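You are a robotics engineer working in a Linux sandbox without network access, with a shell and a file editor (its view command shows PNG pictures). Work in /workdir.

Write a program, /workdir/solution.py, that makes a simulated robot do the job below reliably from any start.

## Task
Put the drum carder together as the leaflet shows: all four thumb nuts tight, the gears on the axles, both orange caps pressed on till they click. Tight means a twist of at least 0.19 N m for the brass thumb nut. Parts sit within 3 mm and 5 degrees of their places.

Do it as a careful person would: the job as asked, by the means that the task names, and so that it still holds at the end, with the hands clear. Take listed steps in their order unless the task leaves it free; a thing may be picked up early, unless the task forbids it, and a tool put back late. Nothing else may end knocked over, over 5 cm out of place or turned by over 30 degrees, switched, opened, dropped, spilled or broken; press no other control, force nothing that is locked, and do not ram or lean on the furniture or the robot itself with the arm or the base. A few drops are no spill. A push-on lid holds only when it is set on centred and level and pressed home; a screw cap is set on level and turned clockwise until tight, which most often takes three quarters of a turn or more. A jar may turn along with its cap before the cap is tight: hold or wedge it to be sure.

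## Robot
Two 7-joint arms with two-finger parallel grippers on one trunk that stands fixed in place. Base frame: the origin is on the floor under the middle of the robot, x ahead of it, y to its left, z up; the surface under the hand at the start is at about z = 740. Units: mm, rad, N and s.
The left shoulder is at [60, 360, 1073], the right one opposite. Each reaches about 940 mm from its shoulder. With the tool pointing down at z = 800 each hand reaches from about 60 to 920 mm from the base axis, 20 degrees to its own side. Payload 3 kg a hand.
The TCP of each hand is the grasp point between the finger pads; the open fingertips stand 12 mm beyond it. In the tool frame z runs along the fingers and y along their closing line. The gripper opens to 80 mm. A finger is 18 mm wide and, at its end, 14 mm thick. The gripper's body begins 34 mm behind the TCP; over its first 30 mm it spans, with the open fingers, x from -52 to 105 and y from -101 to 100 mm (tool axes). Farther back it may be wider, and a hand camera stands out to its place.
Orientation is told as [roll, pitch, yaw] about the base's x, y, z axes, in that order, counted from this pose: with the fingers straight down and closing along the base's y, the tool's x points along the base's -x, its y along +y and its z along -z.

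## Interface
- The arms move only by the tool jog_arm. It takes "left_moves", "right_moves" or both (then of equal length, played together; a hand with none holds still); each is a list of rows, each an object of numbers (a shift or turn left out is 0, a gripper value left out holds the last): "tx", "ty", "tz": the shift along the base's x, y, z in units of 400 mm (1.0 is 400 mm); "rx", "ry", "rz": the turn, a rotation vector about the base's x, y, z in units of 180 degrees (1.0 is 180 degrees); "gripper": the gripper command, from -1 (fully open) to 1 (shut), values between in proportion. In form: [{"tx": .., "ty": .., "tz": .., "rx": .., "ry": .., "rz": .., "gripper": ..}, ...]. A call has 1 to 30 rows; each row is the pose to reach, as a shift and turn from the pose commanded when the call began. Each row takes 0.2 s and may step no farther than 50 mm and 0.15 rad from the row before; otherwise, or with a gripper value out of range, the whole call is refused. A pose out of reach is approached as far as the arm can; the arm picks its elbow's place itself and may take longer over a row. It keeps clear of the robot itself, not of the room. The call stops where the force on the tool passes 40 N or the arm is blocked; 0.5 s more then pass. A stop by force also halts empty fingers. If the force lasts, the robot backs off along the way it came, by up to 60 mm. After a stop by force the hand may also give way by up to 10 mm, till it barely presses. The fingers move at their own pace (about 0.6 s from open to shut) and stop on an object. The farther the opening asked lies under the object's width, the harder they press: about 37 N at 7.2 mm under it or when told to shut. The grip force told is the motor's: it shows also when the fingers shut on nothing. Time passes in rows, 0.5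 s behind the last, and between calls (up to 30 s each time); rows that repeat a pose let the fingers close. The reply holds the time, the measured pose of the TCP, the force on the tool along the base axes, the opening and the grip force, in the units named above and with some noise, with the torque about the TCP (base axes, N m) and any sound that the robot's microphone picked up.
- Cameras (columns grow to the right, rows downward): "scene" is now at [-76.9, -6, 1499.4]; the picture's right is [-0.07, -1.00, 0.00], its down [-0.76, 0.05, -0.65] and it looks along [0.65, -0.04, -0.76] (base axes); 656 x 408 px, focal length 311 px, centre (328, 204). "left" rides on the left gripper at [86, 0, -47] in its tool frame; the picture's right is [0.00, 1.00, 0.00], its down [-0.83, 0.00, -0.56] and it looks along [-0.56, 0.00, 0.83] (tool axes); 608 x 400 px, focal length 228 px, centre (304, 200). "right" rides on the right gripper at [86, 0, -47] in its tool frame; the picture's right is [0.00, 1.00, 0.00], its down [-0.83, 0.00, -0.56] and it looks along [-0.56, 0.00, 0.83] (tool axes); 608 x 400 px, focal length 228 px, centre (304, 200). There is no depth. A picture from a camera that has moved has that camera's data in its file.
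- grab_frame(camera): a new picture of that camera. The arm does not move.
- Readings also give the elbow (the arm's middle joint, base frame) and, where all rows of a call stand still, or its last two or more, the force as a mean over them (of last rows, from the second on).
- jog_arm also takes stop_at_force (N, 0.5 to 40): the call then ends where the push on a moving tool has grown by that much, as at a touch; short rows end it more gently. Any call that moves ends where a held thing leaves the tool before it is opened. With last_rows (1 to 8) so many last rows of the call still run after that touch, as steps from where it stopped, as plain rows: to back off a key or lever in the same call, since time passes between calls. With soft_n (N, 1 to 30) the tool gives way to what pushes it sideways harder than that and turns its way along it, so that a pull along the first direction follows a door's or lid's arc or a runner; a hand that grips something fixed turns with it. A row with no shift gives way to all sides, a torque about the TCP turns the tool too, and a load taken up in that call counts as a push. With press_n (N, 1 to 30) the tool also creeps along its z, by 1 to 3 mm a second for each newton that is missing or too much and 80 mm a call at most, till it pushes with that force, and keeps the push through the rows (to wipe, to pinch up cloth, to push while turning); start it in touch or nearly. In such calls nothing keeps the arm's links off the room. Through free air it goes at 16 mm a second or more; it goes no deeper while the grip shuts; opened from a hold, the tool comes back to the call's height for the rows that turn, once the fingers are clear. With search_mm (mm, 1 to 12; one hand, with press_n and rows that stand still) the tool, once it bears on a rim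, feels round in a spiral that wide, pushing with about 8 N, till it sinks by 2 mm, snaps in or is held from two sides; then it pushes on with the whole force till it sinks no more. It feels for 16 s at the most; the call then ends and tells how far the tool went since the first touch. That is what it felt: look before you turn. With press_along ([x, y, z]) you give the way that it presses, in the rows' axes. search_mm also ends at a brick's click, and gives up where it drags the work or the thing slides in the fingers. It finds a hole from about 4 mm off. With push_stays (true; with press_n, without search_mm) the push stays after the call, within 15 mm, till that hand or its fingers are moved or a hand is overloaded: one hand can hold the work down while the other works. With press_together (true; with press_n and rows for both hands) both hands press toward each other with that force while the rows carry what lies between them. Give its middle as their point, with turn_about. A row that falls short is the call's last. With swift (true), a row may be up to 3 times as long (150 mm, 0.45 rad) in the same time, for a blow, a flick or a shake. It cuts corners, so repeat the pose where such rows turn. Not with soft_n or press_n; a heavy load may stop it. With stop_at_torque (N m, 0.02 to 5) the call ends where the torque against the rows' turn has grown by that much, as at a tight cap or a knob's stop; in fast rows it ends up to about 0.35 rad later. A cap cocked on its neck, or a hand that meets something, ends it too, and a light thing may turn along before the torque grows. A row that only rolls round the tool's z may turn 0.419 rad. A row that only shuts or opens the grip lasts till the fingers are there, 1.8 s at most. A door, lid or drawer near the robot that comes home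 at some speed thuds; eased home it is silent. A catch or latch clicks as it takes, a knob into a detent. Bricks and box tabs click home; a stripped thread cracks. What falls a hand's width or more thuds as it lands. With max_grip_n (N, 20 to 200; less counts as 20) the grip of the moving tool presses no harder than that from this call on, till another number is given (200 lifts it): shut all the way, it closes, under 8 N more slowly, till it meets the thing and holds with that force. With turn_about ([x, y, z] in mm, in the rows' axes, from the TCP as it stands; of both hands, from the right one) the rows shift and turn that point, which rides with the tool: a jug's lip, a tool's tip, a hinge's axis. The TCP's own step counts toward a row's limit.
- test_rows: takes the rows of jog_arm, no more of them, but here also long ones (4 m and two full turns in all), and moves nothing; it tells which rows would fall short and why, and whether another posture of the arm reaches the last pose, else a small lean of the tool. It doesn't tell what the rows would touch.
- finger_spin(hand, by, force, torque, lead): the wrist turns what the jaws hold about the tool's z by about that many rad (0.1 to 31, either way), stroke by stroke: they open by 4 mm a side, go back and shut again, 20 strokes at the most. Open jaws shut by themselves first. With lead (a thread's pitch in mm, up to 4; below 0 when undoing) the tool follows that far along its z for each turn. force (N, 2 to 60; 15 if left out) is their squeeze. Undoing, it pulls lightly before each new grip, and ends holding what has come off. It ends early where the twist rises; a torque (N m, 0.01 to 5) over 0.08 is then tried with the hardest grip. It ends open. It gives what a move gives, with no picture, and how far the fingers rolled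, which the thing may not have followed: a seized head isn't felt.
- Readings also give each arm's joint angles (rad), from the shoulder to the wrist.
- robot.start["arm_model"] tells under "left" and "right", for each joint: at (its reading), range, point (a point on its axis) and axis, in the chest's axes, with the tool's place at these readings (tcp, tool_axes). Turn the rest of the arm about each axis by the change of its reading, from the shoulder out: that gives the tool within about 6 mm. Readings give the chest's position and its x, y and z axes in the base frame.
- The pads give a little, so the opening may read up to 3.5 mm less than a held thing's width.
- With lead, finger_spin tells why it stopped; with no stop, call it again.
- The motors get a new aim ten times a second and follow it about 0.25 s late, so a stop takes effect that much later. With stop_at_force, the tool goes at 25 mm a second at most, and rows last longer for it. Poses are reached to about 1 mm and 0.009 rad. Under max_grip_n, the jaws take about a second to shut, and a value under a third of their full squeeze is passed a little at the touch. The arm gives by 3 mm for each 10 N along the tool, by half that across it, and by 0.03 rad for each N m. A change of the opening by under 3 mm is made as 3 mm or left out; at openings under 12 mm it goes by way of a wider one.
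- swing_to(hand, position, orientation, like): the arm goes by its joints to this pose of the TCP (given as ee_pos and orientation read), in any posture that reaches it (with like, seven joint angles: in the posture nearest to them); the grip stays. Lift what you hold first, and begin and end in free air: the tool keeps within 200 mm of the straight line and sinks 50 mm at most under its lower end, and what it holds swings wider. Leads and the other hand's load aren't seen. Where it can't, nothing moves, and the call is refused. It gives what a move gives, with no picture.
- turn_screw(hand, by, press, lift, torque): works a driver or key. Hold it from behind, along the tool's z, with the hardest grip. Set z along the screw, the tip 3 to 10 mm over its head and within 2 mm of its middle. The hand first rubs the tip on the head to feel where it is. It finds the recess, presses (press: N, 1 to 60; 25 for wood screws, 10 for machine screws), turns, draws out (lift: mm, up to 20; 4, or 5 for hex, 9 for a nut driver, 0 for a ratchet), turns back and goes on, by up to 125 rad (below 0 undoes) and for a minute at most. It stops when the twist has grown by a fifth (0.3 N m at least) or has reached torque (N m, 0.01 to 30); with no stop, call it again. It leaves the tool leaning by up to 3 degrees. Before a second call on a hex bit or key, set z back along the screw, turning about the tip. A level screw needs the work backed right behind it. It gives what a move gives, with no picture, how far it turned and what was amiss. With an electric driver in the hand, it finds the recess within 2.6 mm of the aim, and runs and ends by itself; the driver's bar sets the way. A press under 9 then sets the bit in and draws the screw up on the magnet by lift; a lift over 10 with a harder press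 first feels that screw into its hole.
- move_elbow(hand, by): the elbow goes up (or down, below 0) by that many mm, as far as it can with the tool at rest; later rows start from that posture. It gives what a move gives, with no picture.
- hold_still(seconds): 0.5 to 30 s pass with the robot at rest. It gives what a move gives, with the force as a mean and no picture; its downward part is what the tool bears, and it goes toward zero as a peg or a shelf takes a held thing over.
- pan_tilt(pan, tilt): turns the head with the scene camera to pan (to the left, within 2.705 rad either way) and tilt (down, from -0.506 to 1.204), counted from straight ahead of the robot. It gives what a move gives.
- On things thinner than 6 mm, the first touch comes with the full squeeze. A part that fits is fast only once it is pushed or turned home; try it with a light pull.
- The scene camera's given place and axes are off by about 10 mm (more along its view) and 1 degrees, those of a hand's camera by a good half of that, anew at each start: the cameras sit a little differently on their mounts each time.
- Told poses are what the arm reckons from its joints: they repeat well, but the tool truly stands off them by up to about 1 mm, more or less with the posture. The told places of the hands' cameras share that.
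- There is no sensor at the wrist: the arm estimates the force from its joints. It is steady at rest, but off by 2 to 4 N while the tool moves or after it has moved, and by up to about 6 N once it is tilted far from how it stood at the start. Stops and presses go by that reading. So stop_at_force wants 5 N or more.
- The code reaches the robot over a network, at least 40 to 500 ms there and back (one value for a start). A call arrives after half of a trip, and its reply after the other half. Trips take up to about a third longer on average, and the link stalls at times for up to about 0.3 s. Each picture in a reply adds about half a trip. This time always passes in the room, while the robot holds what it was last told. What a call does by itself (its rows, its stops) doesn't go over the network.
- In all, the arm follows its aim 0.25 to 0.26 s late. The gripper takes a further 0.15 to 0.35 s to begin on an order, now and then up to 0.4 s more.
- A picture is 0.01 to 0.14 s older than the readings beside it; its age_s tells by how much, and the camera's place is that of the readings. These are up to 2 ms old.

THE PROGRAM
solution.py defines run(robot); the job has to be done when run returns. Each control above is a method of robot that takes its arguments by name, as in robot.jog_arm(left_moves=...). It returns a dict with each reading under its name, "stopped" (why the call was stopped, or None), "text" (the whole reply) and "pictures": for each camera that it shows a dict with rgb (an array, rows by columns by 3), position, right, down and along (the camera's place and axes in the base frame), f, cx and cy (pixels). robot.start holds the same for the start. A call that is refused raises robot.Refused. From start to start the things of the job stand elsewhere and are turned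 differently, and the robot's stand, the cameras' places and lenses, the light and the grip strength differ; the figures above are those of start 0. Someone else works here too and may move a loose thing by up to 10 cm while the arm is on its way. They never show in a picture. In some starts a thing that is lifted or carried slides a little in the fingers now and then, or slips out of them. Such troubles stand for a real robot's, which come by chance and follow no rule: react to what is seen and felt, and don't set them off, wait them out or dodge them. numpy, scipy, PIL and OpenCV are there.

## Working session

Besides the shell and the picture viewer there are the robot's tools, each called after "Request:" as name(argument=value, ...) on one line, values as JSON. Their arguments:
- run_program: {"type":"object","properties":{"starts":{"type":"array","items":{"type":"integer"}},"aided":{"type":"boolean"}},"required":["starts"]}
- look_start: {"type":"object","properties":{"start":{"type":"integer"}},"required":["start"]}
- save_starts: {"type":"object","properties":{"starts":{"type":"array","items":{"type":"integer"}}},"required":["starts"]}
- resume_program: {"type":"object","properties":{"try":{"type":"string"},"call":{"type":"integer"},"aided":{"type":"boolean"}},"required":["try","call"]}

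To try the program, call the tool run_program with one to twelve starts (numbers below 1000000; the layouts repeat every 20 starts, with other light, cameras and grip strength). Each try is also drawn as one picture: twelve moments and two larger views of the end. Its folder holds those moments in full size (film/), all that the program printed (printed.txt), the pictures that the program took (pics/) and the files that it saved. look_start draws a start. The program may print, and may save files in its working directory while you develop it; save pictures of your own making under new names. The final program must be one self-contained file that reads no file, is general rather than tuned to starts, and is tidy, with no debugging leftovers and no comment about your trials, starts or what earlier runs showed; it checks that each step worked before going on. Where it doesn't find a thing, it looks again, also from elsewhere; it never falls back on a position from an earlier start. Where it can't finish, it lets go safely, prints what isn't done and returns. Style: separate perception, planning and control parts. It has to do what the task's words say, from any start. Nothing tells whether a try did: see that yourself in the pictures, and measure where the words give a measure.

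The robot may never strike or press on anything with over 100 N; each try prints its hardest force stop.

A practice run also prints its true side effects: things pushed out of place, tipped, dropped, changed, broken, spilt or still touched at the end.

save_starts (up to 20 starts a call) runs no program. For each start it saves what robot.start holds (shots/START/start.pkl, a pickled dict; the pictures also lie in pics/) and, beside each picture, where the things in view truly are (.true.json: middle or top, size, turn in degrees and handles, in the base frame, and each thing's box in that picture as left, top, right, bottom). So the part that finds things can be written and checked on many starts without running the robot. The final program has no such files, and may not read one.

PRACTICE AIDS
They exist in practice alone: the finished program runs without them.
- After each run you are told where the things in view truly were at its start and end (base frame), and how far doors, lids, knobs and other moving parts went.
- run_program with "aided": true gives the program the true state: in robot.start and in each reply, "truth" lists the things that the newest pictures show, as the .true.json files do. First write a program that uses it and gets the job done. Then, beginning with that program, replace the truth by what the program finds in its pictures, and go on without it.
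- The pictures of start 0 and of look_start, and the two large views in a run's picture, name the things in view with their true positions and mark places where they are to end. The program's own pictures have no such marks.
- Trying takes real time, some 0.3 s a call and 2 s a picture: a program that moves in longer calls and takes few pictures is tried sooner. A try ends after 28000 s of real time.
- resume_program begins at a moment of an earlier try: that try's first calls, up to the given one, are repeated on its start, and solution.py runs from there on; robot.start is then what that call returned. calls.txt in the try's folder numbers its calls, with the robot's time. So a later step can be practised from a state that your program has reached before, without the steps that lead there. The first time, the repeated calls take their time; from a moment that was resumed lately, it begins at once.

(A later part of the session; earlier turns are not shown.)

```bash
cd /workdir; cat dev/src/b_models.py; grep -h "raised" runs/031_*/log.txt | head -30; cat dev/lg.sh
```

```text
# =====================================================================================
# The kit and the hand. The carder's frame lies on top of the base, amid the four studs:
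# x runs from the chute to the brush, y from the front to the back, z up. Every part is
# described as it stands in the finished carder, about an origin of its own.
# =====================================================================================

UP, DOWN, FRONT = (0, 0, 1), (0, 0, -1), (0, -1, 0)
SIDES = (-1, 1)
STUD_X, STUD_Y, STUD_TOP = 76.0, 34.0, 102.0
PIN_X, PIN_Y, PIN_TOP = -102.0, 12.0, 12.0
SMALL_AXLE_X, LARGE_AXLE_X, AXLE_Z, AXLE_TIP = -51.0, 18.0, 56.5, -90.5
BOARD_THICKNESS = 7.0


def holes(places, half_height, radius=3.2):
    return [Mark.circle((x, y, s * half_height), (0, 0, s), radius) for x, y in places for s in SIDES]


def base_shape():
    solids = [Box((-122, 122), (-52, 52), (-14.5, 0), "wood")]
    solids += [Rod(2, 2.9, (0, STUD_TOP), (sx * STUD_X, sy * STUD_Y, 0), ends=(1,)) for sx in SIDES for sy in SIDES]
    solids += [Rod(2, 2.9, (0, PIN_TOP), (PIN_X, s * PIN_Y, 0), ends=(1,)) for s in SIDES]
    label = Mark.line([(x, -52, z) for x, z in ((-36, -14), (36, -14), (36, -3.5), (-36, -3.5), (-36, -14))], -EY)
    return Shape(solids, [label], bulk=[Box((-115, 115), (-45, 45), (-20, -14.5))], step=5.0)


def wall_shape():
    marks, notches = holes([(-STUD_X, 0), (STUD_X, 0)], 31), []
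    for x, s in itertools.product((SMALL_AXLE_X, LARGE_AXLE_X), SIDES):
        notches.append(Box((x - 5.4, x + 5.4), (-8, 8), (20.5, 32)))
        marks.append(Mark.line([(x + s * 5.4, -7, 31), (x + s * 5.4, 7, 31)], UP))
        marks.append(Mark.line([(x + a, s * 7, z) for a, z in ((-11.5, 31), (-11.5, 12), (11.5, 12), (11.5, 31))], s * EY))
    return Shape([Box((-88, 88), (-7, 7), (-31, 31), "walnut")], marks, notches)


def rail_shape():
    return Shape([Box((-88, 88), (-7, 7), (-7, 7), "green")], holes([(-STUD_X, 0), (STUD_X, 0)], 7))


def cross_bar_shape(colour, blade):
    return Shape([Box((-7, 7), (-44, 44), (-5, 5), colour), blade], holes([(0, -STUD_Y), (0, STUD_Y)], 5))


def chute_shape():
    return Shape([Box((-14, 14), (-22, 22), (0, 32.5), "wood"), Box((-20, 38), (-25, 25), (32.5, 34), "steel")]
                 + [Box((-20, 20), (s * 23.5, s * 25), (34, 44), "steel") for s in SIDES], step=3.0)


def drum_shape(radius, colour):
    """radius is that of the wooden core. Cloth and wire teeth lie around it."""
    return Shape([Rod(1, radius + 1.3, (-22, 22), colour=colour), Rod(1, radius, (-24.1, 24.1), colour="wood"),
                  Rod(1, 8, (-25.3, 25.3), outlined=False),
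                  Rod(1, 4.7, (AXLE_TIP + 0.5, -25.3), ends=(-1,)), Rod(1, 4.7, (25.3, 42), ends=(1,))],
                 bulk=[Rod(1, radius + 6, (-25, 25))], step=3.0)


def gear_shape(radius, colour, crank=()):
    solids = [Rod(1, radius, (-5.1, 5.1), colour=colour)]
    solids += [Rod(1, 10.8, (s * 5, s * 17.7), colour=colour, ends=(s,)) for s in SIDES]
    return Shape(solids + list(crank), [Mark.circle((0, s * 17.7, 0), s * EY, 5) for s in SIDES], step=3.0)


def crank_solids():
    return [Box((-6, 6), (-17.7, -12.5), (-45.5, -8), "black"),
            Rod(1, 6.7, (-47.5, -17.7), (0, 0, -39.2), "wood", ends=(-1,))]


def nut_shape():
    return Shape([Rod(2, 12.5, (-2.3, 7), colour="brass"), Rod(2, 7, (-7, -2.3), colour="brass", ends=(-1,))],
                 holes([(0, 0)], 7, 2.7), step=2.5)


def cap_shape():
    return Shape([Rod(1, 8.3, (-8, 8), colour="orange")], [Mark.circle((0, 8, 0), EY, 5.3)], step=2.0)


def cradle(x, y, half_width, near, far, height):
    return [Box((x - half_width, x + half_width), (y + s * near, y + s * far), (0, height)) for s in SIDES]


# The kit's board, the racks on it and the leaflet that leans behind them, about the middle of the board's top.
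BOARD = Shape([Box((-299.5, 299.5), (-274.5, 274.5), (-BOARD_THICKNESS, 0))], step=15.0, grain=600.0)
RACKS = Shape([Box((-286, -203), (-42, 28), (0, 13))]
              + cradle(-156.3, -6.5, 29, 41, 49.5, 7) + cradle(-151, -198, 44.5, 14, 22, 7)
              + cradle(231.5, 35, 13, 29, 37, 53) + cradle(261, -149, 13, 29, 37, 33)
              + cradle(71, -198, 19, 7.3, 13.2, 53.5) + cradle(171, -198, 19, 7.3, 13.2, 53.5))
LEAFLET = Shape([Box((-218, 222), (0, 315), (-80, 0))], grain=600.0)
LEAFLET_ON_BOARD = shift(0, 100, 0) @ turn(EX, 60)
TABLE = Shape([Box((-900, 900), (-900, 900), (-200, -BOARD_THICKNESS))], grain=1800.0)


@dataclass(eq=False)
class Kind:
    """What is known of a part before it is seen."""
    name: str
    shape: Shape
    seats: list = ()            # its places in the carder
    racks: list = ()            # its poses on the board, if it has a rack
    pinches: list = ()          # where it can be held: point, closing axis, width and how much less well
    odd_pinches: list = ()      # further ones, good only for setting it right when it lies awry
    stances: list = ()          # its own directions that can point down when it is set on the bare board
    entry: float = 0.0          # how far from its seat it first meets the studs, the walls or the axle
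    way: tuple = UP             # the side from which it goes on
    early: float = 0.0          # how far short of its seat it may be let go
    thread: float = 0.0         # how far from its seat it has to be screwed on
    axis: np.ndarray = None     # the axis about which it looks and fits the same
    twins: list = ()            # other ways round in which it looks the same
    turns: list = ()            # other ways round in which it fits
    leanings: tuple = ()        # degrees by which it may lean on a step

    def resting_poses(self):
        sides = self.shape.resting_sides() + [apply(turn(EX, lean), DOWN) for lean in self.leanings]
        if self.axis is not None:
            sides = {round(float(side @ self.axis) * 8): side for side in sides}.values()
        return [self.standing(side) for side in sides]

    def standing(self, side):
        """The pose in which the part stands on the plane z = 0 with one of its own directions down."""
        T = aligned(np.eye(4), np.array(side, float), DOWN)
        return moved(T, -EZ * apply(T, self.shape.points)[:, 2].min())

    def spun(self, T):
        """Poses that come to the same as T."""
        if self.axis is None:
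            return [T]
        level = np.cross(EZ, T[:3, :3] @ self.axis)
        T = aligned(T, EX, np.sign(level @ T[:3, 0] + 1e-9) * level) if np.linalg.norm(level) > 0.02 else T
        return [T @ turn(self.axis, degrees) for degrees in range(0, 360, 10)]

    def nearest(self, T, reference):
        """Of the poses that look the same as T, the one that is turned least from the reference."""
        poses = [T @ twin for twin in [np.eye(4), *self.twins]]
        if self.axis is not None:
            poses = [pose(P[:3, 3], aligned(reference, self.axis, P[:3, :3] @ self.axis)[:3, :3]) for P in poses]
        return min(poses, key=lambda P: gap(P, reference)[1])

    def alike(self, A, B, mm=7, degrees=15):
        """Whether two poses come to nearly the same for this part."""
        return gap(A, B)[0] < mm and gap(A, self.nearest(B, A))[1] < degrees


HALF_TURNS = [turn(axis, 180) for axis in (EX, EY, EZ)]
BAR_PINCHES = [((0, s * 36, 0), EX, 14, 0) for s in SIDES]
AXLE_PINCHES = [((0, y, 0), EX, 9.4, 0) for y in (-55, 36)]

BASE = Kind("base", base_shape(), racks=[shift(19.5, 0, 20)])
WALL = Kind("side wall", wall_shape(), [(0, s * STUD_Y, 31) for s in SIDES],
            racks=[shift(x, -7.5, 34) @ turn(EZ, 90) for x in (-221.5, -267.5)],
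            pinches=[((x, 0, 21), EY, 14, abs(x) / 60) for x in (0, -25, 40)],
            odd_pinches=([((x, s * 2.5, 0), EZ, 62, 0) for x in (-66, -25, 40, 66) for s in SIDES]
                         + [((s * 64, 0, 20), EY, 14, 0) for s in SIDES]),
            stances=[DOWN, EX, -EX], entry=STUD_TOP)
CHUTE = Kind("feed chute", chute_shape(), [(PIN_X, 0, 0)],
             pinches=[((x, 0, 39), EY, 50, (x + 8) / 30) for x in (-8, 0, 8)],
             odd_pinches=[((0, 0, z), EY, 44, 0) for z in (8, 20)] + [((0, s * 14, 8), EX, 28, 0) for s in SIDES],
             stances=[DOWN, unit((-32.5, 0, -6))], entry=PIN_TOP)
SMALL_DRUM = Kind("small drum", drum_shape(14.1, "blue"), [(SMALL_AXLE_X, 0, AXLE_Z)], racks=[shift(261, -149, 30)],
                  pinches=[((0, 0, 0), EX, 40.2, 0)], odd_pinches=AXLE_PINCHES, entry=27, axis=EY)
LARGE_DRUM = Kind("large drum", drum_shape(40.1, "red"), [(LARGE_AXLE_X, 0, AXLE_Z)], racks=[shift(231.5, 35, 50)],
                  pinches=[((0, 0, 25), EY, 50, 0)], odd_pinches=AXLE_PINCHES, entry=53, axis=EY)
RAIL = Kind("bearing rail", rail_shape(), [(0, s * STUD_Y, 69) for s in SIDES],
            racks=[shift(x, -7.5, 14) @ turn(EZ, 90) for x in (-136.3, -176.3)],
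            pinches=[((s * 36, 0, 3), EY, 14, 0) for s in SIDES],
            odd_pinches=([((x, s * 2.5, 0), EZ, 14, 0) for x in (-64, 64) for s in SIDES]
                         + [((x, 0, 2.5), EY, 14, 0) for x in (-78, -64, 0, 64, 78)]),
            stances=[DOWN, EX, -EX], entry=40, early=16, twins=HALF_TURNS, turns=[turn(EZ, 180)])
GUARD = Kind("drum guard", cross_bar_shape("red", Box((7, 28), (-25, 25), (-5, 0), "red")), [(-STUD_X, 0, 81)],
             racks=[shift(-186, -198.5, 12)], pinches=BAR_PINCHES, odd_pinches=[((21, 0, -2.5), EY, 50, 0)],
             stances=[DOWN, -EX], entry=26, early=4)
BRUSH = Kind("brush bar", cross_bar_shape("wood", Box((-14, -7), (-23, 23), (-4, 3), "black")), [(STUD_X, 0, 81)],
             racks=[shift(-118, -198.5, 12)], pinches=BAR_PINCHES,
             odd_pinches=[((x, s * 34, 0), EZ, 10, 0) for x in (-2.5, 2.5) for s in SIDES],
             stances=[DOWN, EY, -EY], entry=26, early=4)
NUT = Kind("thumb nut", nut_shape(), [(sx * STUD_X, sy * STUD_Y, 93) for sx in SIDES for sy in SIDES],
           pinches=[((0, 0, 2.3), EY, 25, 0)], odd_pinches=[((0, 0, z), EY, 25, 0) for z in (0, 4.5)],
           stances=[DOWN, EX], entry=16, thread=7, axis=EZ, leanings=(22, 50))
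BLACK_GEAR = Kind("crank gear", gear_shape(23.6, "black", crank_solids()), [(LARGE_AXLE_X, -59, AXLE_Z)],
                  racks=[shift(171, -198, 52.3)],
                  pinches=[((0, 0, 0), apply(turn(EY, degrees), EX), 47.2, 0) for degrees in range(0, 180, 12)],
                  entry=49, way=FRONT, turns=[turn(EY, degrees) for degrees in range(12, 360, 12)])
WHITE_GEAR = Kind("white gear", gear_shape(44.8, "white"), [(SMALL_AXLE_X, -59, AXLE_Z)], racks=[shift(71, -198, 52.3)],
                  pinches=[((0, 0, 34), EY, 10.2, 0)], odd_pinches=[((0, s * 13, 0), EX, 21.6, 0) for s in SIDES],
                  stances=[DOWN], entry=49, way=FRONT, early=26, axis=EY, twins=[turn(EZ, 180)], turns=[turn(EZ, 180)])
CAP = Kind("axle cap", cap_shape(), [(x, -85.5, AXLE_Z) for x in (SMALL_AXLE_X, LARGE_AXLE_X)],
           racks=[shift(x, -124.5, 8.3) for x in (-164.8, -214.8)],
           pinches=[((0, y, 0), EX, 16.6, -y / 20) for y in (-1, -4)], odd_pinches=[((0, 3, 0), EX, 16.6, 0)],
           stances=[DOWN], entry=13, way=FRONT, axis=EY)
STEPS = [WALL, CHUTE, SMALL_DRUM, LARGE_DRUM, RAIL, GUARD, BRUSH, NUT, BLACK_GEAR, WHITE_GEAR, CAP]


@functools.lru_cache(None)
def finger_shape(width):
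    """Both fingers in the tool frame."""
    solids = []
    for s, inner in itertools.product(SIDES, [width / 2]):
        solids += [Box((-9, 9), (s * inner, s * (inner + 14)), (-6, 12)),
                   Box((-9.5, 9.5), (s * (inner + 7), s * (inner + 20)), (-14, -6)),
                   Box((-10, 10), (s * (inner + 11), s * (inner + 25)), (-22, -14)),
                   Box((-10.5, 10.5), (s * (inner + 8), s * (inner + 26)), (-34, -22))]
    return Shape(solids)


def pad_outline(width):
    """The edges of the finger pads that the hand's camera sees, in the tool frame."""
    marks = []
    for s in SIDES:
        for normal, *ends in ((EX, (8.9, 2, 10.25), (8.9, 12, 10.25)), (EX, (8.9, 9.3, 9.2), (8.9, 9.3, -4.2)),
                              (EX, (8.9, 14.33, 8.2), (8.9, 14.33, -4.2)), (-EZ, (8.9, 7.97, -5.25), (-7.7, 7.97, -5.25)),
                              (-EZ, (-7.73, 2, -5.25), (-7.73, 7.5, -5.25))):
            marks.append(Mark.line([(x, s * (width / 2 + y), z) for x, y, z in ends], normal, 1.0))
    return Shape([Box((-1, 1), (-1, 1), (-40, -38), outlined=False)], marks)


PALM = Shape([Box((-21, 21), (-101, 101), (-50, -34)), Box((-26, 26), (-102, 102), (-75, -50)),
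              Box((-32, 32), (-102, 102), (-104, -75)), Box((-52, -26), (-18, 18), (-82, -45)),
              Box((77, 108), (-18, 18), (-84, -48)), Box((26, 77), (-17, 17), (-110, -60)),
              Rod(2, 48, (-150, -104)), Rod(2, 85, (-260, -150))], grain=25.0)
  302.0 #121  raised [0.46, 0.22, -0.01, 1.97, 0.0, 0.95, -2.52] (np.float64(0.1732050807569107), np.float64(0.057397889308339334)) .9]
  276.4 #121  raised [0.46, 0.22, -0.01, 1.97, 0.01, 0.95, -2.52] (np.float64(0.7141428428542842), np.float64(0.34250024441880667)) .0]
  281.1 #121  raised [0.46, 0.22, -0.01, 1.96, 0.0, 0.96, -2.52] (np.float64(0.2449489742783387), np.float64(0.3459113004238071)) 361.9]
  264.5 #125  raised [0.46, 0.23, -0.01, 1.96, 0.0, 0.96, -2.52] (np.float64(0.20000000000000284), np.float64(0.3097033964504602)) 2.2]
#!/bin/sh
# compact log view: lg.sh run from to [extra grep -v pattern]
sed -n "${2:-1},${3:-9999}p" runs/$1/log.txt | grep -v -E "carder True|stopped in row . \((left|right) hand\): it sank${4:+|$4}" | sed -e 's/np.float64//g' -e 's/  */ /g' -e 's/\[ /[/g' -e 's/ \]/]/g' | cut -c1-${W:-150}
```

```bash
cd /workdir; ls runs | tail -12; for r in 030_start204 030_start205; do echo "== $r"; n=$(grep -n "== crank gear" runs/$r/log.txt | head -1 | cut -d: -f1); W=170 sh dev/lg.sh $r $n $((n+130)) "follow|trace|axle shift|force (left|right)" | head -75; done
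```

```text
027_start202
027_start203
028_start200
029_start200
030_start204
030_start205
030_start207
030_start217
031_start108
031_start203
031_start204
031_start217
== 030_start204
 1738.4 #936 == crank gear
 1738.4 #936 PLAN crank gear right pick [173 -201 56] y-92 l[30 11] o63 | put [17 -62 62] y-87 l[30 -11] short 0.0 bs 12 seat 
 1756.8 #944 grip 42.0 err [-0.2 -0.6 -0.3 -0.1 0.1 0.5]
 1763.3 #952 in hand [1.1 0.7 1.9] 0.70 [1.3 0.4 1.5] 0.73 [-0.3 0.5 -0.1] 0.64 v 252 
 1768.1 #955 in hand [1.1 0.7 1.9] 0.70 [0.2 1.5 0.4] 0.68 [0.7 -0.5 0.9] 0.65 v 253 
 1784.4 #965 lined up [-0.1 -50.7 -0.1 0.1 -0. 0.1] F [0. -0.5 -1.2]
 1786.9 #966 CAUGHT [-0.2 -46.5 -0.3 -0.1 -0. 0.1] F [0.9 -4.5 -3.]
 1793.5 #967 felt [0.8 -0.3 -0. -0.3 -0.1 0.2] F [-3.3 -2.3 -0.7]
 1793.5 #967 letting go [0.8 -0.3 -0. -0.3 -0.1 0.2] F [-3.3 -2.3 -0.7]
 1811.1 #980 MOUNTED crank gear (18.0, -59, 56.5)
 1811.1 #980 == white gear
 1811.1 #980 PLAN white gear left pick [72 -198 96] y-1 l[0 0] o26 | put [-72 -59 93] y0 l[0 -30] short 20.0 bs 12 seat 
 1834.0 #990 grip 9.8 err [1.1 -0.5 -1. 0. 0.6 0.1]
 1840.6 #998 in hand [-0.5 0.9 0.8] 0.87 [-0.5 1.3 -0.1] 0.86 [-0. -0.3 0.1] 0.88 v 264 
 1843.5 #1001 in hand [-0.5 0.9 0.8] 0.87 [-0.5 1.1 0.8] 0.90 [0. -0.2 1.] 0.87 v 265 
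 1847.2 #1002 stopped: stopped in row 9 (right hand): the arm was blocked (forearm on something outside); the commanded pose is now the measured one
 1847.2 #1002 !! SETBACK in travel : the right hand was stopped on its way
 1852.3 #1005 placing ('[-72 -59 92] y180 l[0 -29]', (20.0), (-51.0, -59, 56.5))
 1861.3 #1011 in hand [-0.5 0.9 0.8] 0.87 [-3.3 3.9 -0.] 0.92 [2.8 -3. 0.9] 0.85 v 267 
 1864.1 #1014 in hand [-0.5 0.9 0.8] 0.87 [-3.1 3.8 0.] 0.94 [2.8 -3. 1.4] 0.85 v 268 
 1878.5 #1023 lined up [0.3 -51.1 -0.4 -0.3 0.6 0.1] F [-0.2 -0.8 -0.6]
 1879.7 #1024 CAUGHT [0.5 -49.9 -0.5 -0.7 0.5 -0.1] F [-1.1 -0.6 -1.3]
 1897.0 #1025 felt [1.8 -49.2 -2.7 -0.4 1.1 -0.3] F [-3.6 1.6 0.3]
 1898.0 #1026 CAUGHT [1.7 -49.1 -2.4 -0.5 1.1 -0.5] F [-1.2 -2.6 0.8]
 1915.0 #1027 felt [2.8 -48.9 -5.3 -0.6 0.4 -0.1] F [-3.7 -0.2 0.5]
 1916.1 #1028 CAUGHT [2.6 -48.7 -5. -0.5 0.7 -0.4] F [-2.2 -1.2 -0.3]
 1924.1 #1029 felt [-0.2 -36. -9.3 -1. 1.3 -0.6] F [-1.5 -1.9 -0.5]
 1925.2 #1030 CAUGHT [-0.1 -36. -10. -1.2 1.3 -0.8] F [-3.6 -2.8 -0.8]
 1942.4 #1031 felt [-0.9 -35.7 -13. -1.1 2.4 -0.6] F [-1.5 -0.7 0.8]
 1952.4 #1036 stopped: stopped in row 12 (right hand): the arm was blocked (forearm on something outside); the commanded pose is now the measured one
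 1955.9 #1037 swing_to None [-0.14, 0.01, 0.18] [360.0, -395.1, 1119.9] 79.9
 1955.9 #1037 !! SETBACK in put_on : the white gear does not go on
 1955.9 #1037 placing ('[-72 -59 92] y180 l[0 -29]', (20.0), (-51.0, -59, 56.5))
 1960.2 #1042 in hand [-0.5 0.9 0.8] 0.87 [-3.5 4.2 0.1] 0.86 [3.5 -3.6 0.3] 0.80 v 272 
 1963.0 #1045 in hand [-0.5 0.9 0.8] 0.87 [-3.8 4.5 -0.] 0.81 [3.4 -3.6 0.8] 0.82 v 273 
 1977.6 #1054 lined up [0.4 -50.4 0.6 -0. -1. -0.3] F [0.3 -1.6 0.3]
 1978.8 #1055 CAUGHT [0.8 -49.5 0.1 -0. -0.9 -0.3] F [-1.7 -2.6 -0.3]
 1996.0 #1056 felt [0.4 -49.1 -3.3 -0.5 -0.5 -0.4] F [-4.5 -2. -0.1]
 1997.1 #1057 CAUGHT [0.2 -48.9 -2.8 -0.4 -0.9 -0.4] F [-3.5 -1.3 -1.2]
 2014.1 #1058 felt [1.6 -48.8 -4. -0.5 -0.1 -0.4] F [-7.1 0.3 0.5]
 2015.2 #1059 CAUGHT [2.6 -48.4 -4.1 -0.3 -1.3 -0.5] F [-4.1 -1. 0.8]
 2032.3 #1060 felt [2.8 -48.2 -5.9 0. -1.8 -0.4] F [-5.9 -1.4 -1.2]
 2033.3 #1061 CAUGHT [3. -48. -7.3 -0.4 -1.1 -0.2] F [-2. -0.5 0.7]
 2038.6 #1062 felt [3.1 -35.5 -9.2 -0.5 -0.9 -0.5] F [-1.1 -1.7 -2.1]
 2049.2 #1067 !! SETBACK in put_on : the white gear does not go on
 2049.2 #1067 placing ('[-71 -59 93] y-0 l[0 -31]', (20.0), (-51.0, -59, 56.5))
 2058.5 #1073 in hand [-0.5 0.9 0.8] 0.87 [-4.2 4.7 0.1] 0.86 [3.9 -3.9 -0.4] 0.81 v 277 
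 2061.5 #1076 in hand [-0.5 0.9 0.8] 0.87 [-4.4 4.8 0.1] 0.83 [4.1 -4. 0.9] 0.82 v 278 
 2077.7 #1086 lined up [-0.2 -50.8 0.4 -0.3 0.1 -0.] F [-0.7 -1.5 -0.3]
 2078.7 #1087 CAUGHT [0.3 -49.8 0.2 -0.2 0.1 0.] F [-1.4 -0.9 0.]
 2095.9 #1088 felt [0.8 -49.3 -3. -0.3 -0.1 -0.2] F [-6.9 -1.3 2.4]
 2097.1 #1089 CAUGHT [0.3 -48.6 -2.8 -0.3 -0.2 -0.] F [-1.5 -0.6 0.]
 2114.3 #1090 felt [0.3 -48.2 -5.9 -0.5 0.5 -0.5] F [-6.2 -1.8 -0.6]
 2115.3 #1091 CAUGHT [0.5 -48.2 -6.1 -0.3 0.1 -0.3] F [-1.9 0. -1.1]
 2132.4 #1092 felt [0.8 -47.9 -8.4 -0.3 -0.2 -0.5] F [-5.9 0.7 0.3]
 2133.5 #1093 CAUGHT [0.8 -48. -8.7 -0.6 0.1 -0.5] F [-1.3 -1.1 -1.8]
 2139.3 #1094 felt [-0.4 -35.3 -12.2 -0.4 0.6 0.1] F [-0.3 -0.8 0.6]
 2149.9 #1099 !! SETBACK in put_on : the white gear does not go on
 2149.9 #1099 placing ('[72 -198 94] y-0 l[0 -1]', (0.0), None)
 2155.8 #1105 in hand [-0.5 0.9 0.8] 0.87 [-2.9 4. 0.5] 0.80 [2.3 -3.1 0.5] 0.88 v 282 
 2160.4 #1108 !! SETBACK in go : stopped in row 9 (left hand): the force on the tool changed by as much as was asked; the commanded pose now lies on the row's line, as fa
 2160.4 #1108 placing ('[-245 -100 86] y45 l[0 0]', (0.0), None)
 2166.8 #1114 in hand [-0.5 0.9 0.8] 0.87 [-2.6 3.2 -1.8] 0.79 [2. -2.2 -0.] 0.88 v 284 
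 2168.3 #1116 in hand [-0.5 0.9 0.8] 0.87 [-2.7 3.1 -1.7] 0.80 [2.1 -2.1 0.3] 0.87 v 285 
 2171.7 #1119 lined up [-0.6 0. 11.8 0. 0. 0.1] F [-1.6 -2.9 0.1]
 2173.2 #1120 CAUGHT [-0.4 -0.1 3.5 0.1 -0.1 0.1] F [-1.1 -1.1 0.7]
 2190.2 #1121 felt [-3.3 1. 2.5 0.2 -0.3 -0.7] F [-1.6 -0.8 6.7]
 2190.2 #1121 letting go [-3.3 1. 2.5 0.2 -0.3 -0.7] F [-1.6 -0.8 6.7]
 2194.3 #1124 off by [4. 0.6] left [0.36, 0.26, -0.22, 2.31, 0.13, 0.58, -1.08] [438.59, 0.58, -1.01]
 2197.2 #1129 == white gear
 2197.2 #1129 PLAN white gear left pick [-245 -95 87] y44 l[0 0] o26 | put [-72 -59 93] y0 l[0 -30] short 20.0 bs 12 seat 
 2201.5 #1130 off by [4.2 0.7] left [0.4, 0.16, -0.21, 2.42, 0.05, 0.56, -0.95] [406.59, 0.57, -0.92]
 2203.1 #1132 off by [4.1 0.6] left [0.3, 0.34, -0.21, 2.15, 0.1, 0.66, -1.08] [481.01, 0.66, -1.02]
 2207.4 #1136 off by [4.3 0.6] left [0.35, 0.38, -0.2, 2.28, 0.15, 0.49, -1.08] [445.01, 0.5, -0.98]
 2208.4 #1137 off by [4.1 0.6] left [0.35, 0.38, -0.2, 2.28, 0.15, 0.49, -1.08] [445.01, 0.5, -0.98]
== 030_start205
 1479.2 #772 == crank gear
 1479.2 #772 PLAN crank gear left pick [173 -201 56] y-93 l[30 11] o63 | put [17 -62 62] y-87 l[30 -11] short 0.0 bs 12 seat 
 1506.5 #783 grip 42.1 err [0.2 -0.4 0.4 0.4 0.1 -0.1]
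 1513.5 #791 in hand [-0.5 0.3 -2.4] 0.72 [-0.2 0.1 -1.5] 0.75 [-0.3 0.1 -1.1] 0.71 v 196 
 1518.5 #794 in hand [-0.5 0.3 -2.4] 0.72 [-0.2 0.1 -1.4] 0.74 [-0.2 0.1 -1.2] 0.71 v 197 
 1533.8 #803 lined up [0.6 -50.9 0.7 -0.1 -0. -0.2] F [-2.5 -2. -0.4]
 1538.3 #804 letting go [0.4 -0.2 -0.4 -0.1 -0. -0.2] F [-2.2 0.3 1.6]
 1554.3 #816 MOUNTED crank gear (18.0, -59, 56.5)
 1554.3 #816 == white gear
 1554.3 #816 PLAN white gear right pick [71 -198 96] y180 l[0 0] o26 | put [-72 -59 93] y-180 l[0 -30] short 20.0 bs 12 seat 
 1575.3 #827 grip 9.9 err [-0.3 -0.1 -0.6 0.1 0.2 0.2]
 1582.4 #835 in hand [-0.1 0.4 0.] 0.86 [1.1 -0.1 0.1] 0.85 [-1. 0.4 -0.] 0.86 v 208 
 1585.5 #838 in hand [-0.1 0.4 0.] 0.86 [1.2 -0.2 -0.] 0.91 [-1.2 0.5 -0.] 0.86 v 209 
 1589.7 #839 off by [341.4 115.] left [-1.48, 0.69, 2.05, 2.31, -0.63, 1.26, -0.56] [682.63, 1.3, -2.79]
 1590.6 #840 off by [354.8 114.5] left [-1.47, 0.69, 2.05, 2.31, -0.63, 1.26, -0.56] [682.53, 1.25, -2.79]
 1594.0 #841 swing_to None [0.43, -0.15, -0.06] [648.4, -118.8, 989.2] 55.9
 1597.5 #843 off by [12.7 0.2] left [0.2, 1.06, 0.86, 1.1, -0.76, 1.28, -2.49] [680.51, 1.12, -2.79]
 1600.2 #846 off by [9.9 0.3] left [0.29, 0.98, 0.64, 1.17, -0.58, 1.16, -2.54] [666.92, 1.05, -2.78]
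 1601.7 #847 off by [25.1 0.] left [0.29, 0.91, 0.66, 1.12, -0.54, 1.27, -2.56] [682.97, 1.24, -2.78]
 1605.3 #849 off by [41.9 0.3] left [0.1, 1.12, 1.08, 1.15, -0.94, 1.36, -2.4] [666.92, 1.05, -2.78]
 1606.9 #850 off by [10.4 0.3] left [0.25, 0.98, 0.7, 1.2, -0.62, 1.18, -2.51] [666.92, 1.05, -2.78]
 1606.9 #850 !! SETBACK in go : the left hand fell short
 1609.4 #852 off by [7.6 0.] left [0.27, 0.93, 0.72, 1.1, -0.58, 1.3, -2.54] [682.37, 1.23, -2.78]
 1612.5 #854 off by [518.6 171.] left [-0.18, 0.78, 1.12, 1.55, -0.73, 1.27, -1.94] [332.09, 1.31, -0.12]
 1616.8 #855 swing_to None [0.17, -0.19, -0.1] [360.0, 394.7, 1120.2] 80.0
 1616.8 #855 placing ('[-72 -59 93] y180 l[0 -30]', (20.0), (-51.0, -59, 56.5))
 1621.3 #860 in hand [-0.1 0.4 0.] 0.86 [1.1 -0.1 0.1] 0.83 [-1.1 0.5 -0.] 0.86 v 212 
 1624.3 #863 in hand [-0.1 0.4 0.] 0.86 [1.2 -0.2 0.1] 0.92 [-1.2 0.6 -0.] 0.86 v 213 
 1627.8 #864 off by [340.7 115.] left [0.35, -0.28, 0.05, 2.35, 0.02, 1.07, -1.07] [682.72, 1.31, -2.79]
 1628.7 #865 off by [356.1 115.1] left [0.35, -0.28, 0.05, 2.35, 0.02, 1.07, -1.07] [682.69, 1.25, -2.79]
 1632.8 #866 swing_to None [0.25, -0.23, 0.0] [648.3, -120.5, 989.6] 55.9
 1635.6 #868 stopped: stopped in row 2 (right hand): the arm was blocked; the commanded pose is now the measured one
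 1635.6 #868 !! SETBACK in go : stopped in row 2 (right hand): the arm was blocked; the commanded pose is now the measured one
 1639.9 #871 stopped: stopped in row 5 (left hand): the arm was blocked (arm near the other arm); the commanded pose is now the measured one
 1644.3 #872 swing_to None [0.33, -0.11, -0.12] [359.7, 395.2, 1120.5] 80.0
 1644.3 #872 placing ('[-72 -59 93] y180 l[0 -30]', (20.0), (-51.0, -59, 56.5))
 1648.8 #877 in hand [-0.1 0.4 0.] 0.86 [1.1 -0.1 0.] 0.83 [-1.1 0.5 -0.] 0.86 v 215 
 1652.0 #880 in hand [-0.1 0.4 0.] 0.86 [1.3 -0.3 -0.] 0.91 [-1.2 0.7 -0.] 0.86 v 216 
 1655.4 #881 off by [340.3 114.8] left [0.35, -0.28, 0.06, 2.35, 0.02, 1.07, -1.07] [682.61, 1.3, -2.78]
 1656.3 #882 off by [355.6 114.9] left [0.35, -0.28, 0.06, 2.35, 0.02, 1.07, -1.07] [682.57, 1.25, -2.78]
 1660.7 #883 swing_to None [0.4, -0.16, -0.21] [648.6, -120.9, 989.5] 55.9
 1664.3 #885 off by [10.9 0.2] left [0.21, 1.06, 0.86, 1.09, -0.76, 1.28, -2.48] [680.53, 1.12, -2.78]
 1668.5 #890 off by [48.5 0.4] left [0.31, 0.94, 0.58, 1.23, -0.52, 1.11, -2.55] [667.98, 0.98, -2.78]
 1669.4 #891 off by [48.5 0.4] left [0.31, 0.94, 0.58, 1.23, -0.52, 1.11, -2.55] [667.98, 0.98, -2.78]
 1669.4 #891 !! SETBACK in go : the left hand fell short
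 1671.9 #893 off by [8. 0.1] left [0.34, 0.88, 0.57, 1.16, -0.46, 1.22, -2.59] [675.78, 1.18, -2.78]
 1675.1 #895 off by [519.8 171.2] left [-0.12, 0.71, 1.01, 1.56, -0.63, 1.22, -1.99] [332.09, 1.31, -0.12]
 1679.0 #896 swing_to None [0.16, -0.2, -0.36] [359.3, 394.7, 1119.8] 80.0
 1679.0 #896 placing ('[-72 -59 93] y180 l[0 -30]', (20.0), (-51.0, -59, 56.5))
 1683.4 #901 in hand [-0.1 0.4 0.] 0.86 [1.1 -0.2 0.2] 0.85 [-1.1 0.5 -0.] 0.86 v 220 
 1686.4 #904 in hand [-0.1 0.4 0.] 0.86 [1.2 -0.2 0.1] 0.92 [-1.2 0.6 -0.] 0.86 v 221 
 1690.0 #905 off by [340.6 114.7] left [0.35, -0.28, 0.05, 2.35, 0.01, 1.07, -1.07] [682.93, 1.31, -2.79]
 1690.9 #906 off by [356. 114.8] left [0.35, -0.28, 0.05, 2.35, 0.01, 1.07, -1.07] [682.86, 1.25, -2.79]
 1694.6 #907 swing_to None [0.52, -0.28, -0.26] [648.2, -119.7, 989.7] 55.9
 1698.2 #909 off by [11.4 0.1] left [0.19, 1.08, 0.88, 1.09, -0.79, 1.29, -2.48] [680.82, 1.12, -2.79]
 1702.4 #914 off by [49.8 0.3] left [0.33, 0.94, 0.56, 1.22, -0.5, 1.12, -2.56] [668.07, 0.98, -2.78]
 1703.2 #915 off by [49.9 0.3] left [0.33, 0.94, 0.56, 1.22, -0.5, 1.12, -2.56] [668.07, 0.98, -2.78]
 1703.2 #915 !! SETBACK in go : the left hand fell short
 1709.1 #919 off by [519.1 170.8] left [-0.08, 0.67, 0.93, 1.57, -0.57, 1.19, -2.02] [332.09, 1.31, -0.12]
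 1712.5 #920 swing_to None [0.31, -0.33, -0.22] [359.4, 394.9, 1119.5] 80.0
 1712.5 #920 placing ('[71 -198 94] y180 l[0 0]', (0.0), None)
 1717.2 #925 in hand [-0.1 0.4 0.] 0.86 [-1. 2. -0.1] 0.89 [0.9 -1.5 -0.] 0.86 v 225 
 1722.7 #929 in hand [-0.1 0.4 0.] 0.86 [-0.2 1.4 -0.1] 0.88 [0.1 -1. -0.] 0.86 v 226 
 1726.3 #932 lined up [0.1 0.2 11.7 -0. 0.3 0.2] F [-1.1 1.1 -2.8]
 1728.2 #933 letting go [-0.1 0.3 -0.7 -0. 0.1 0.2] F [-0.4 2. -2.1]
 1735.1 #941 == white gear
 1735.1 #941 PLAN white gear left pick [70 -198 94] y0 l[0 0] o26 | put [-72 -59 93] y0 l[0 -30] short 20.0 bs 12 seat 
 1753.0 #951 grip 9.9 err [0.6 -0.1 -0.1 -0.1 0.1 0.1]
 1759.9 #959 in hand [-0.3 0.8 0.] 0.90 [-0.7 1.3 0.5] 0.92 [0.4 -0.4 -0.] 0.90 v 235 
 1763.0 #962 in hand [-0.3 0.8 0.] 0.90 [-0.4 0.8 -0.] 0.92 [-0. 0.2 0.] 0.90 v 236 
 1778.2 #971 lined up [-0.2 -51.4 0. -0.1 -0.2 0.] F [-1.7 -1.6 0.9]
 1781.2 #972 letting go [0.2 -19.8 0. -0. -0.2 0.1] F [-0.6 -0.9 -1.2]
 1797.2 #984 == white gear
 1797.2 #984 PLAN white gear left pick [-33 -82 114] y-1 l[0 0] o26 | put [-51 -59 93] y0 l[0 0] short 0.0 bs None seat HOME
 1807.7 #992 grip 9.9 err [-0.1 -0.3 -0.2 0. 0.3 0.3]
```

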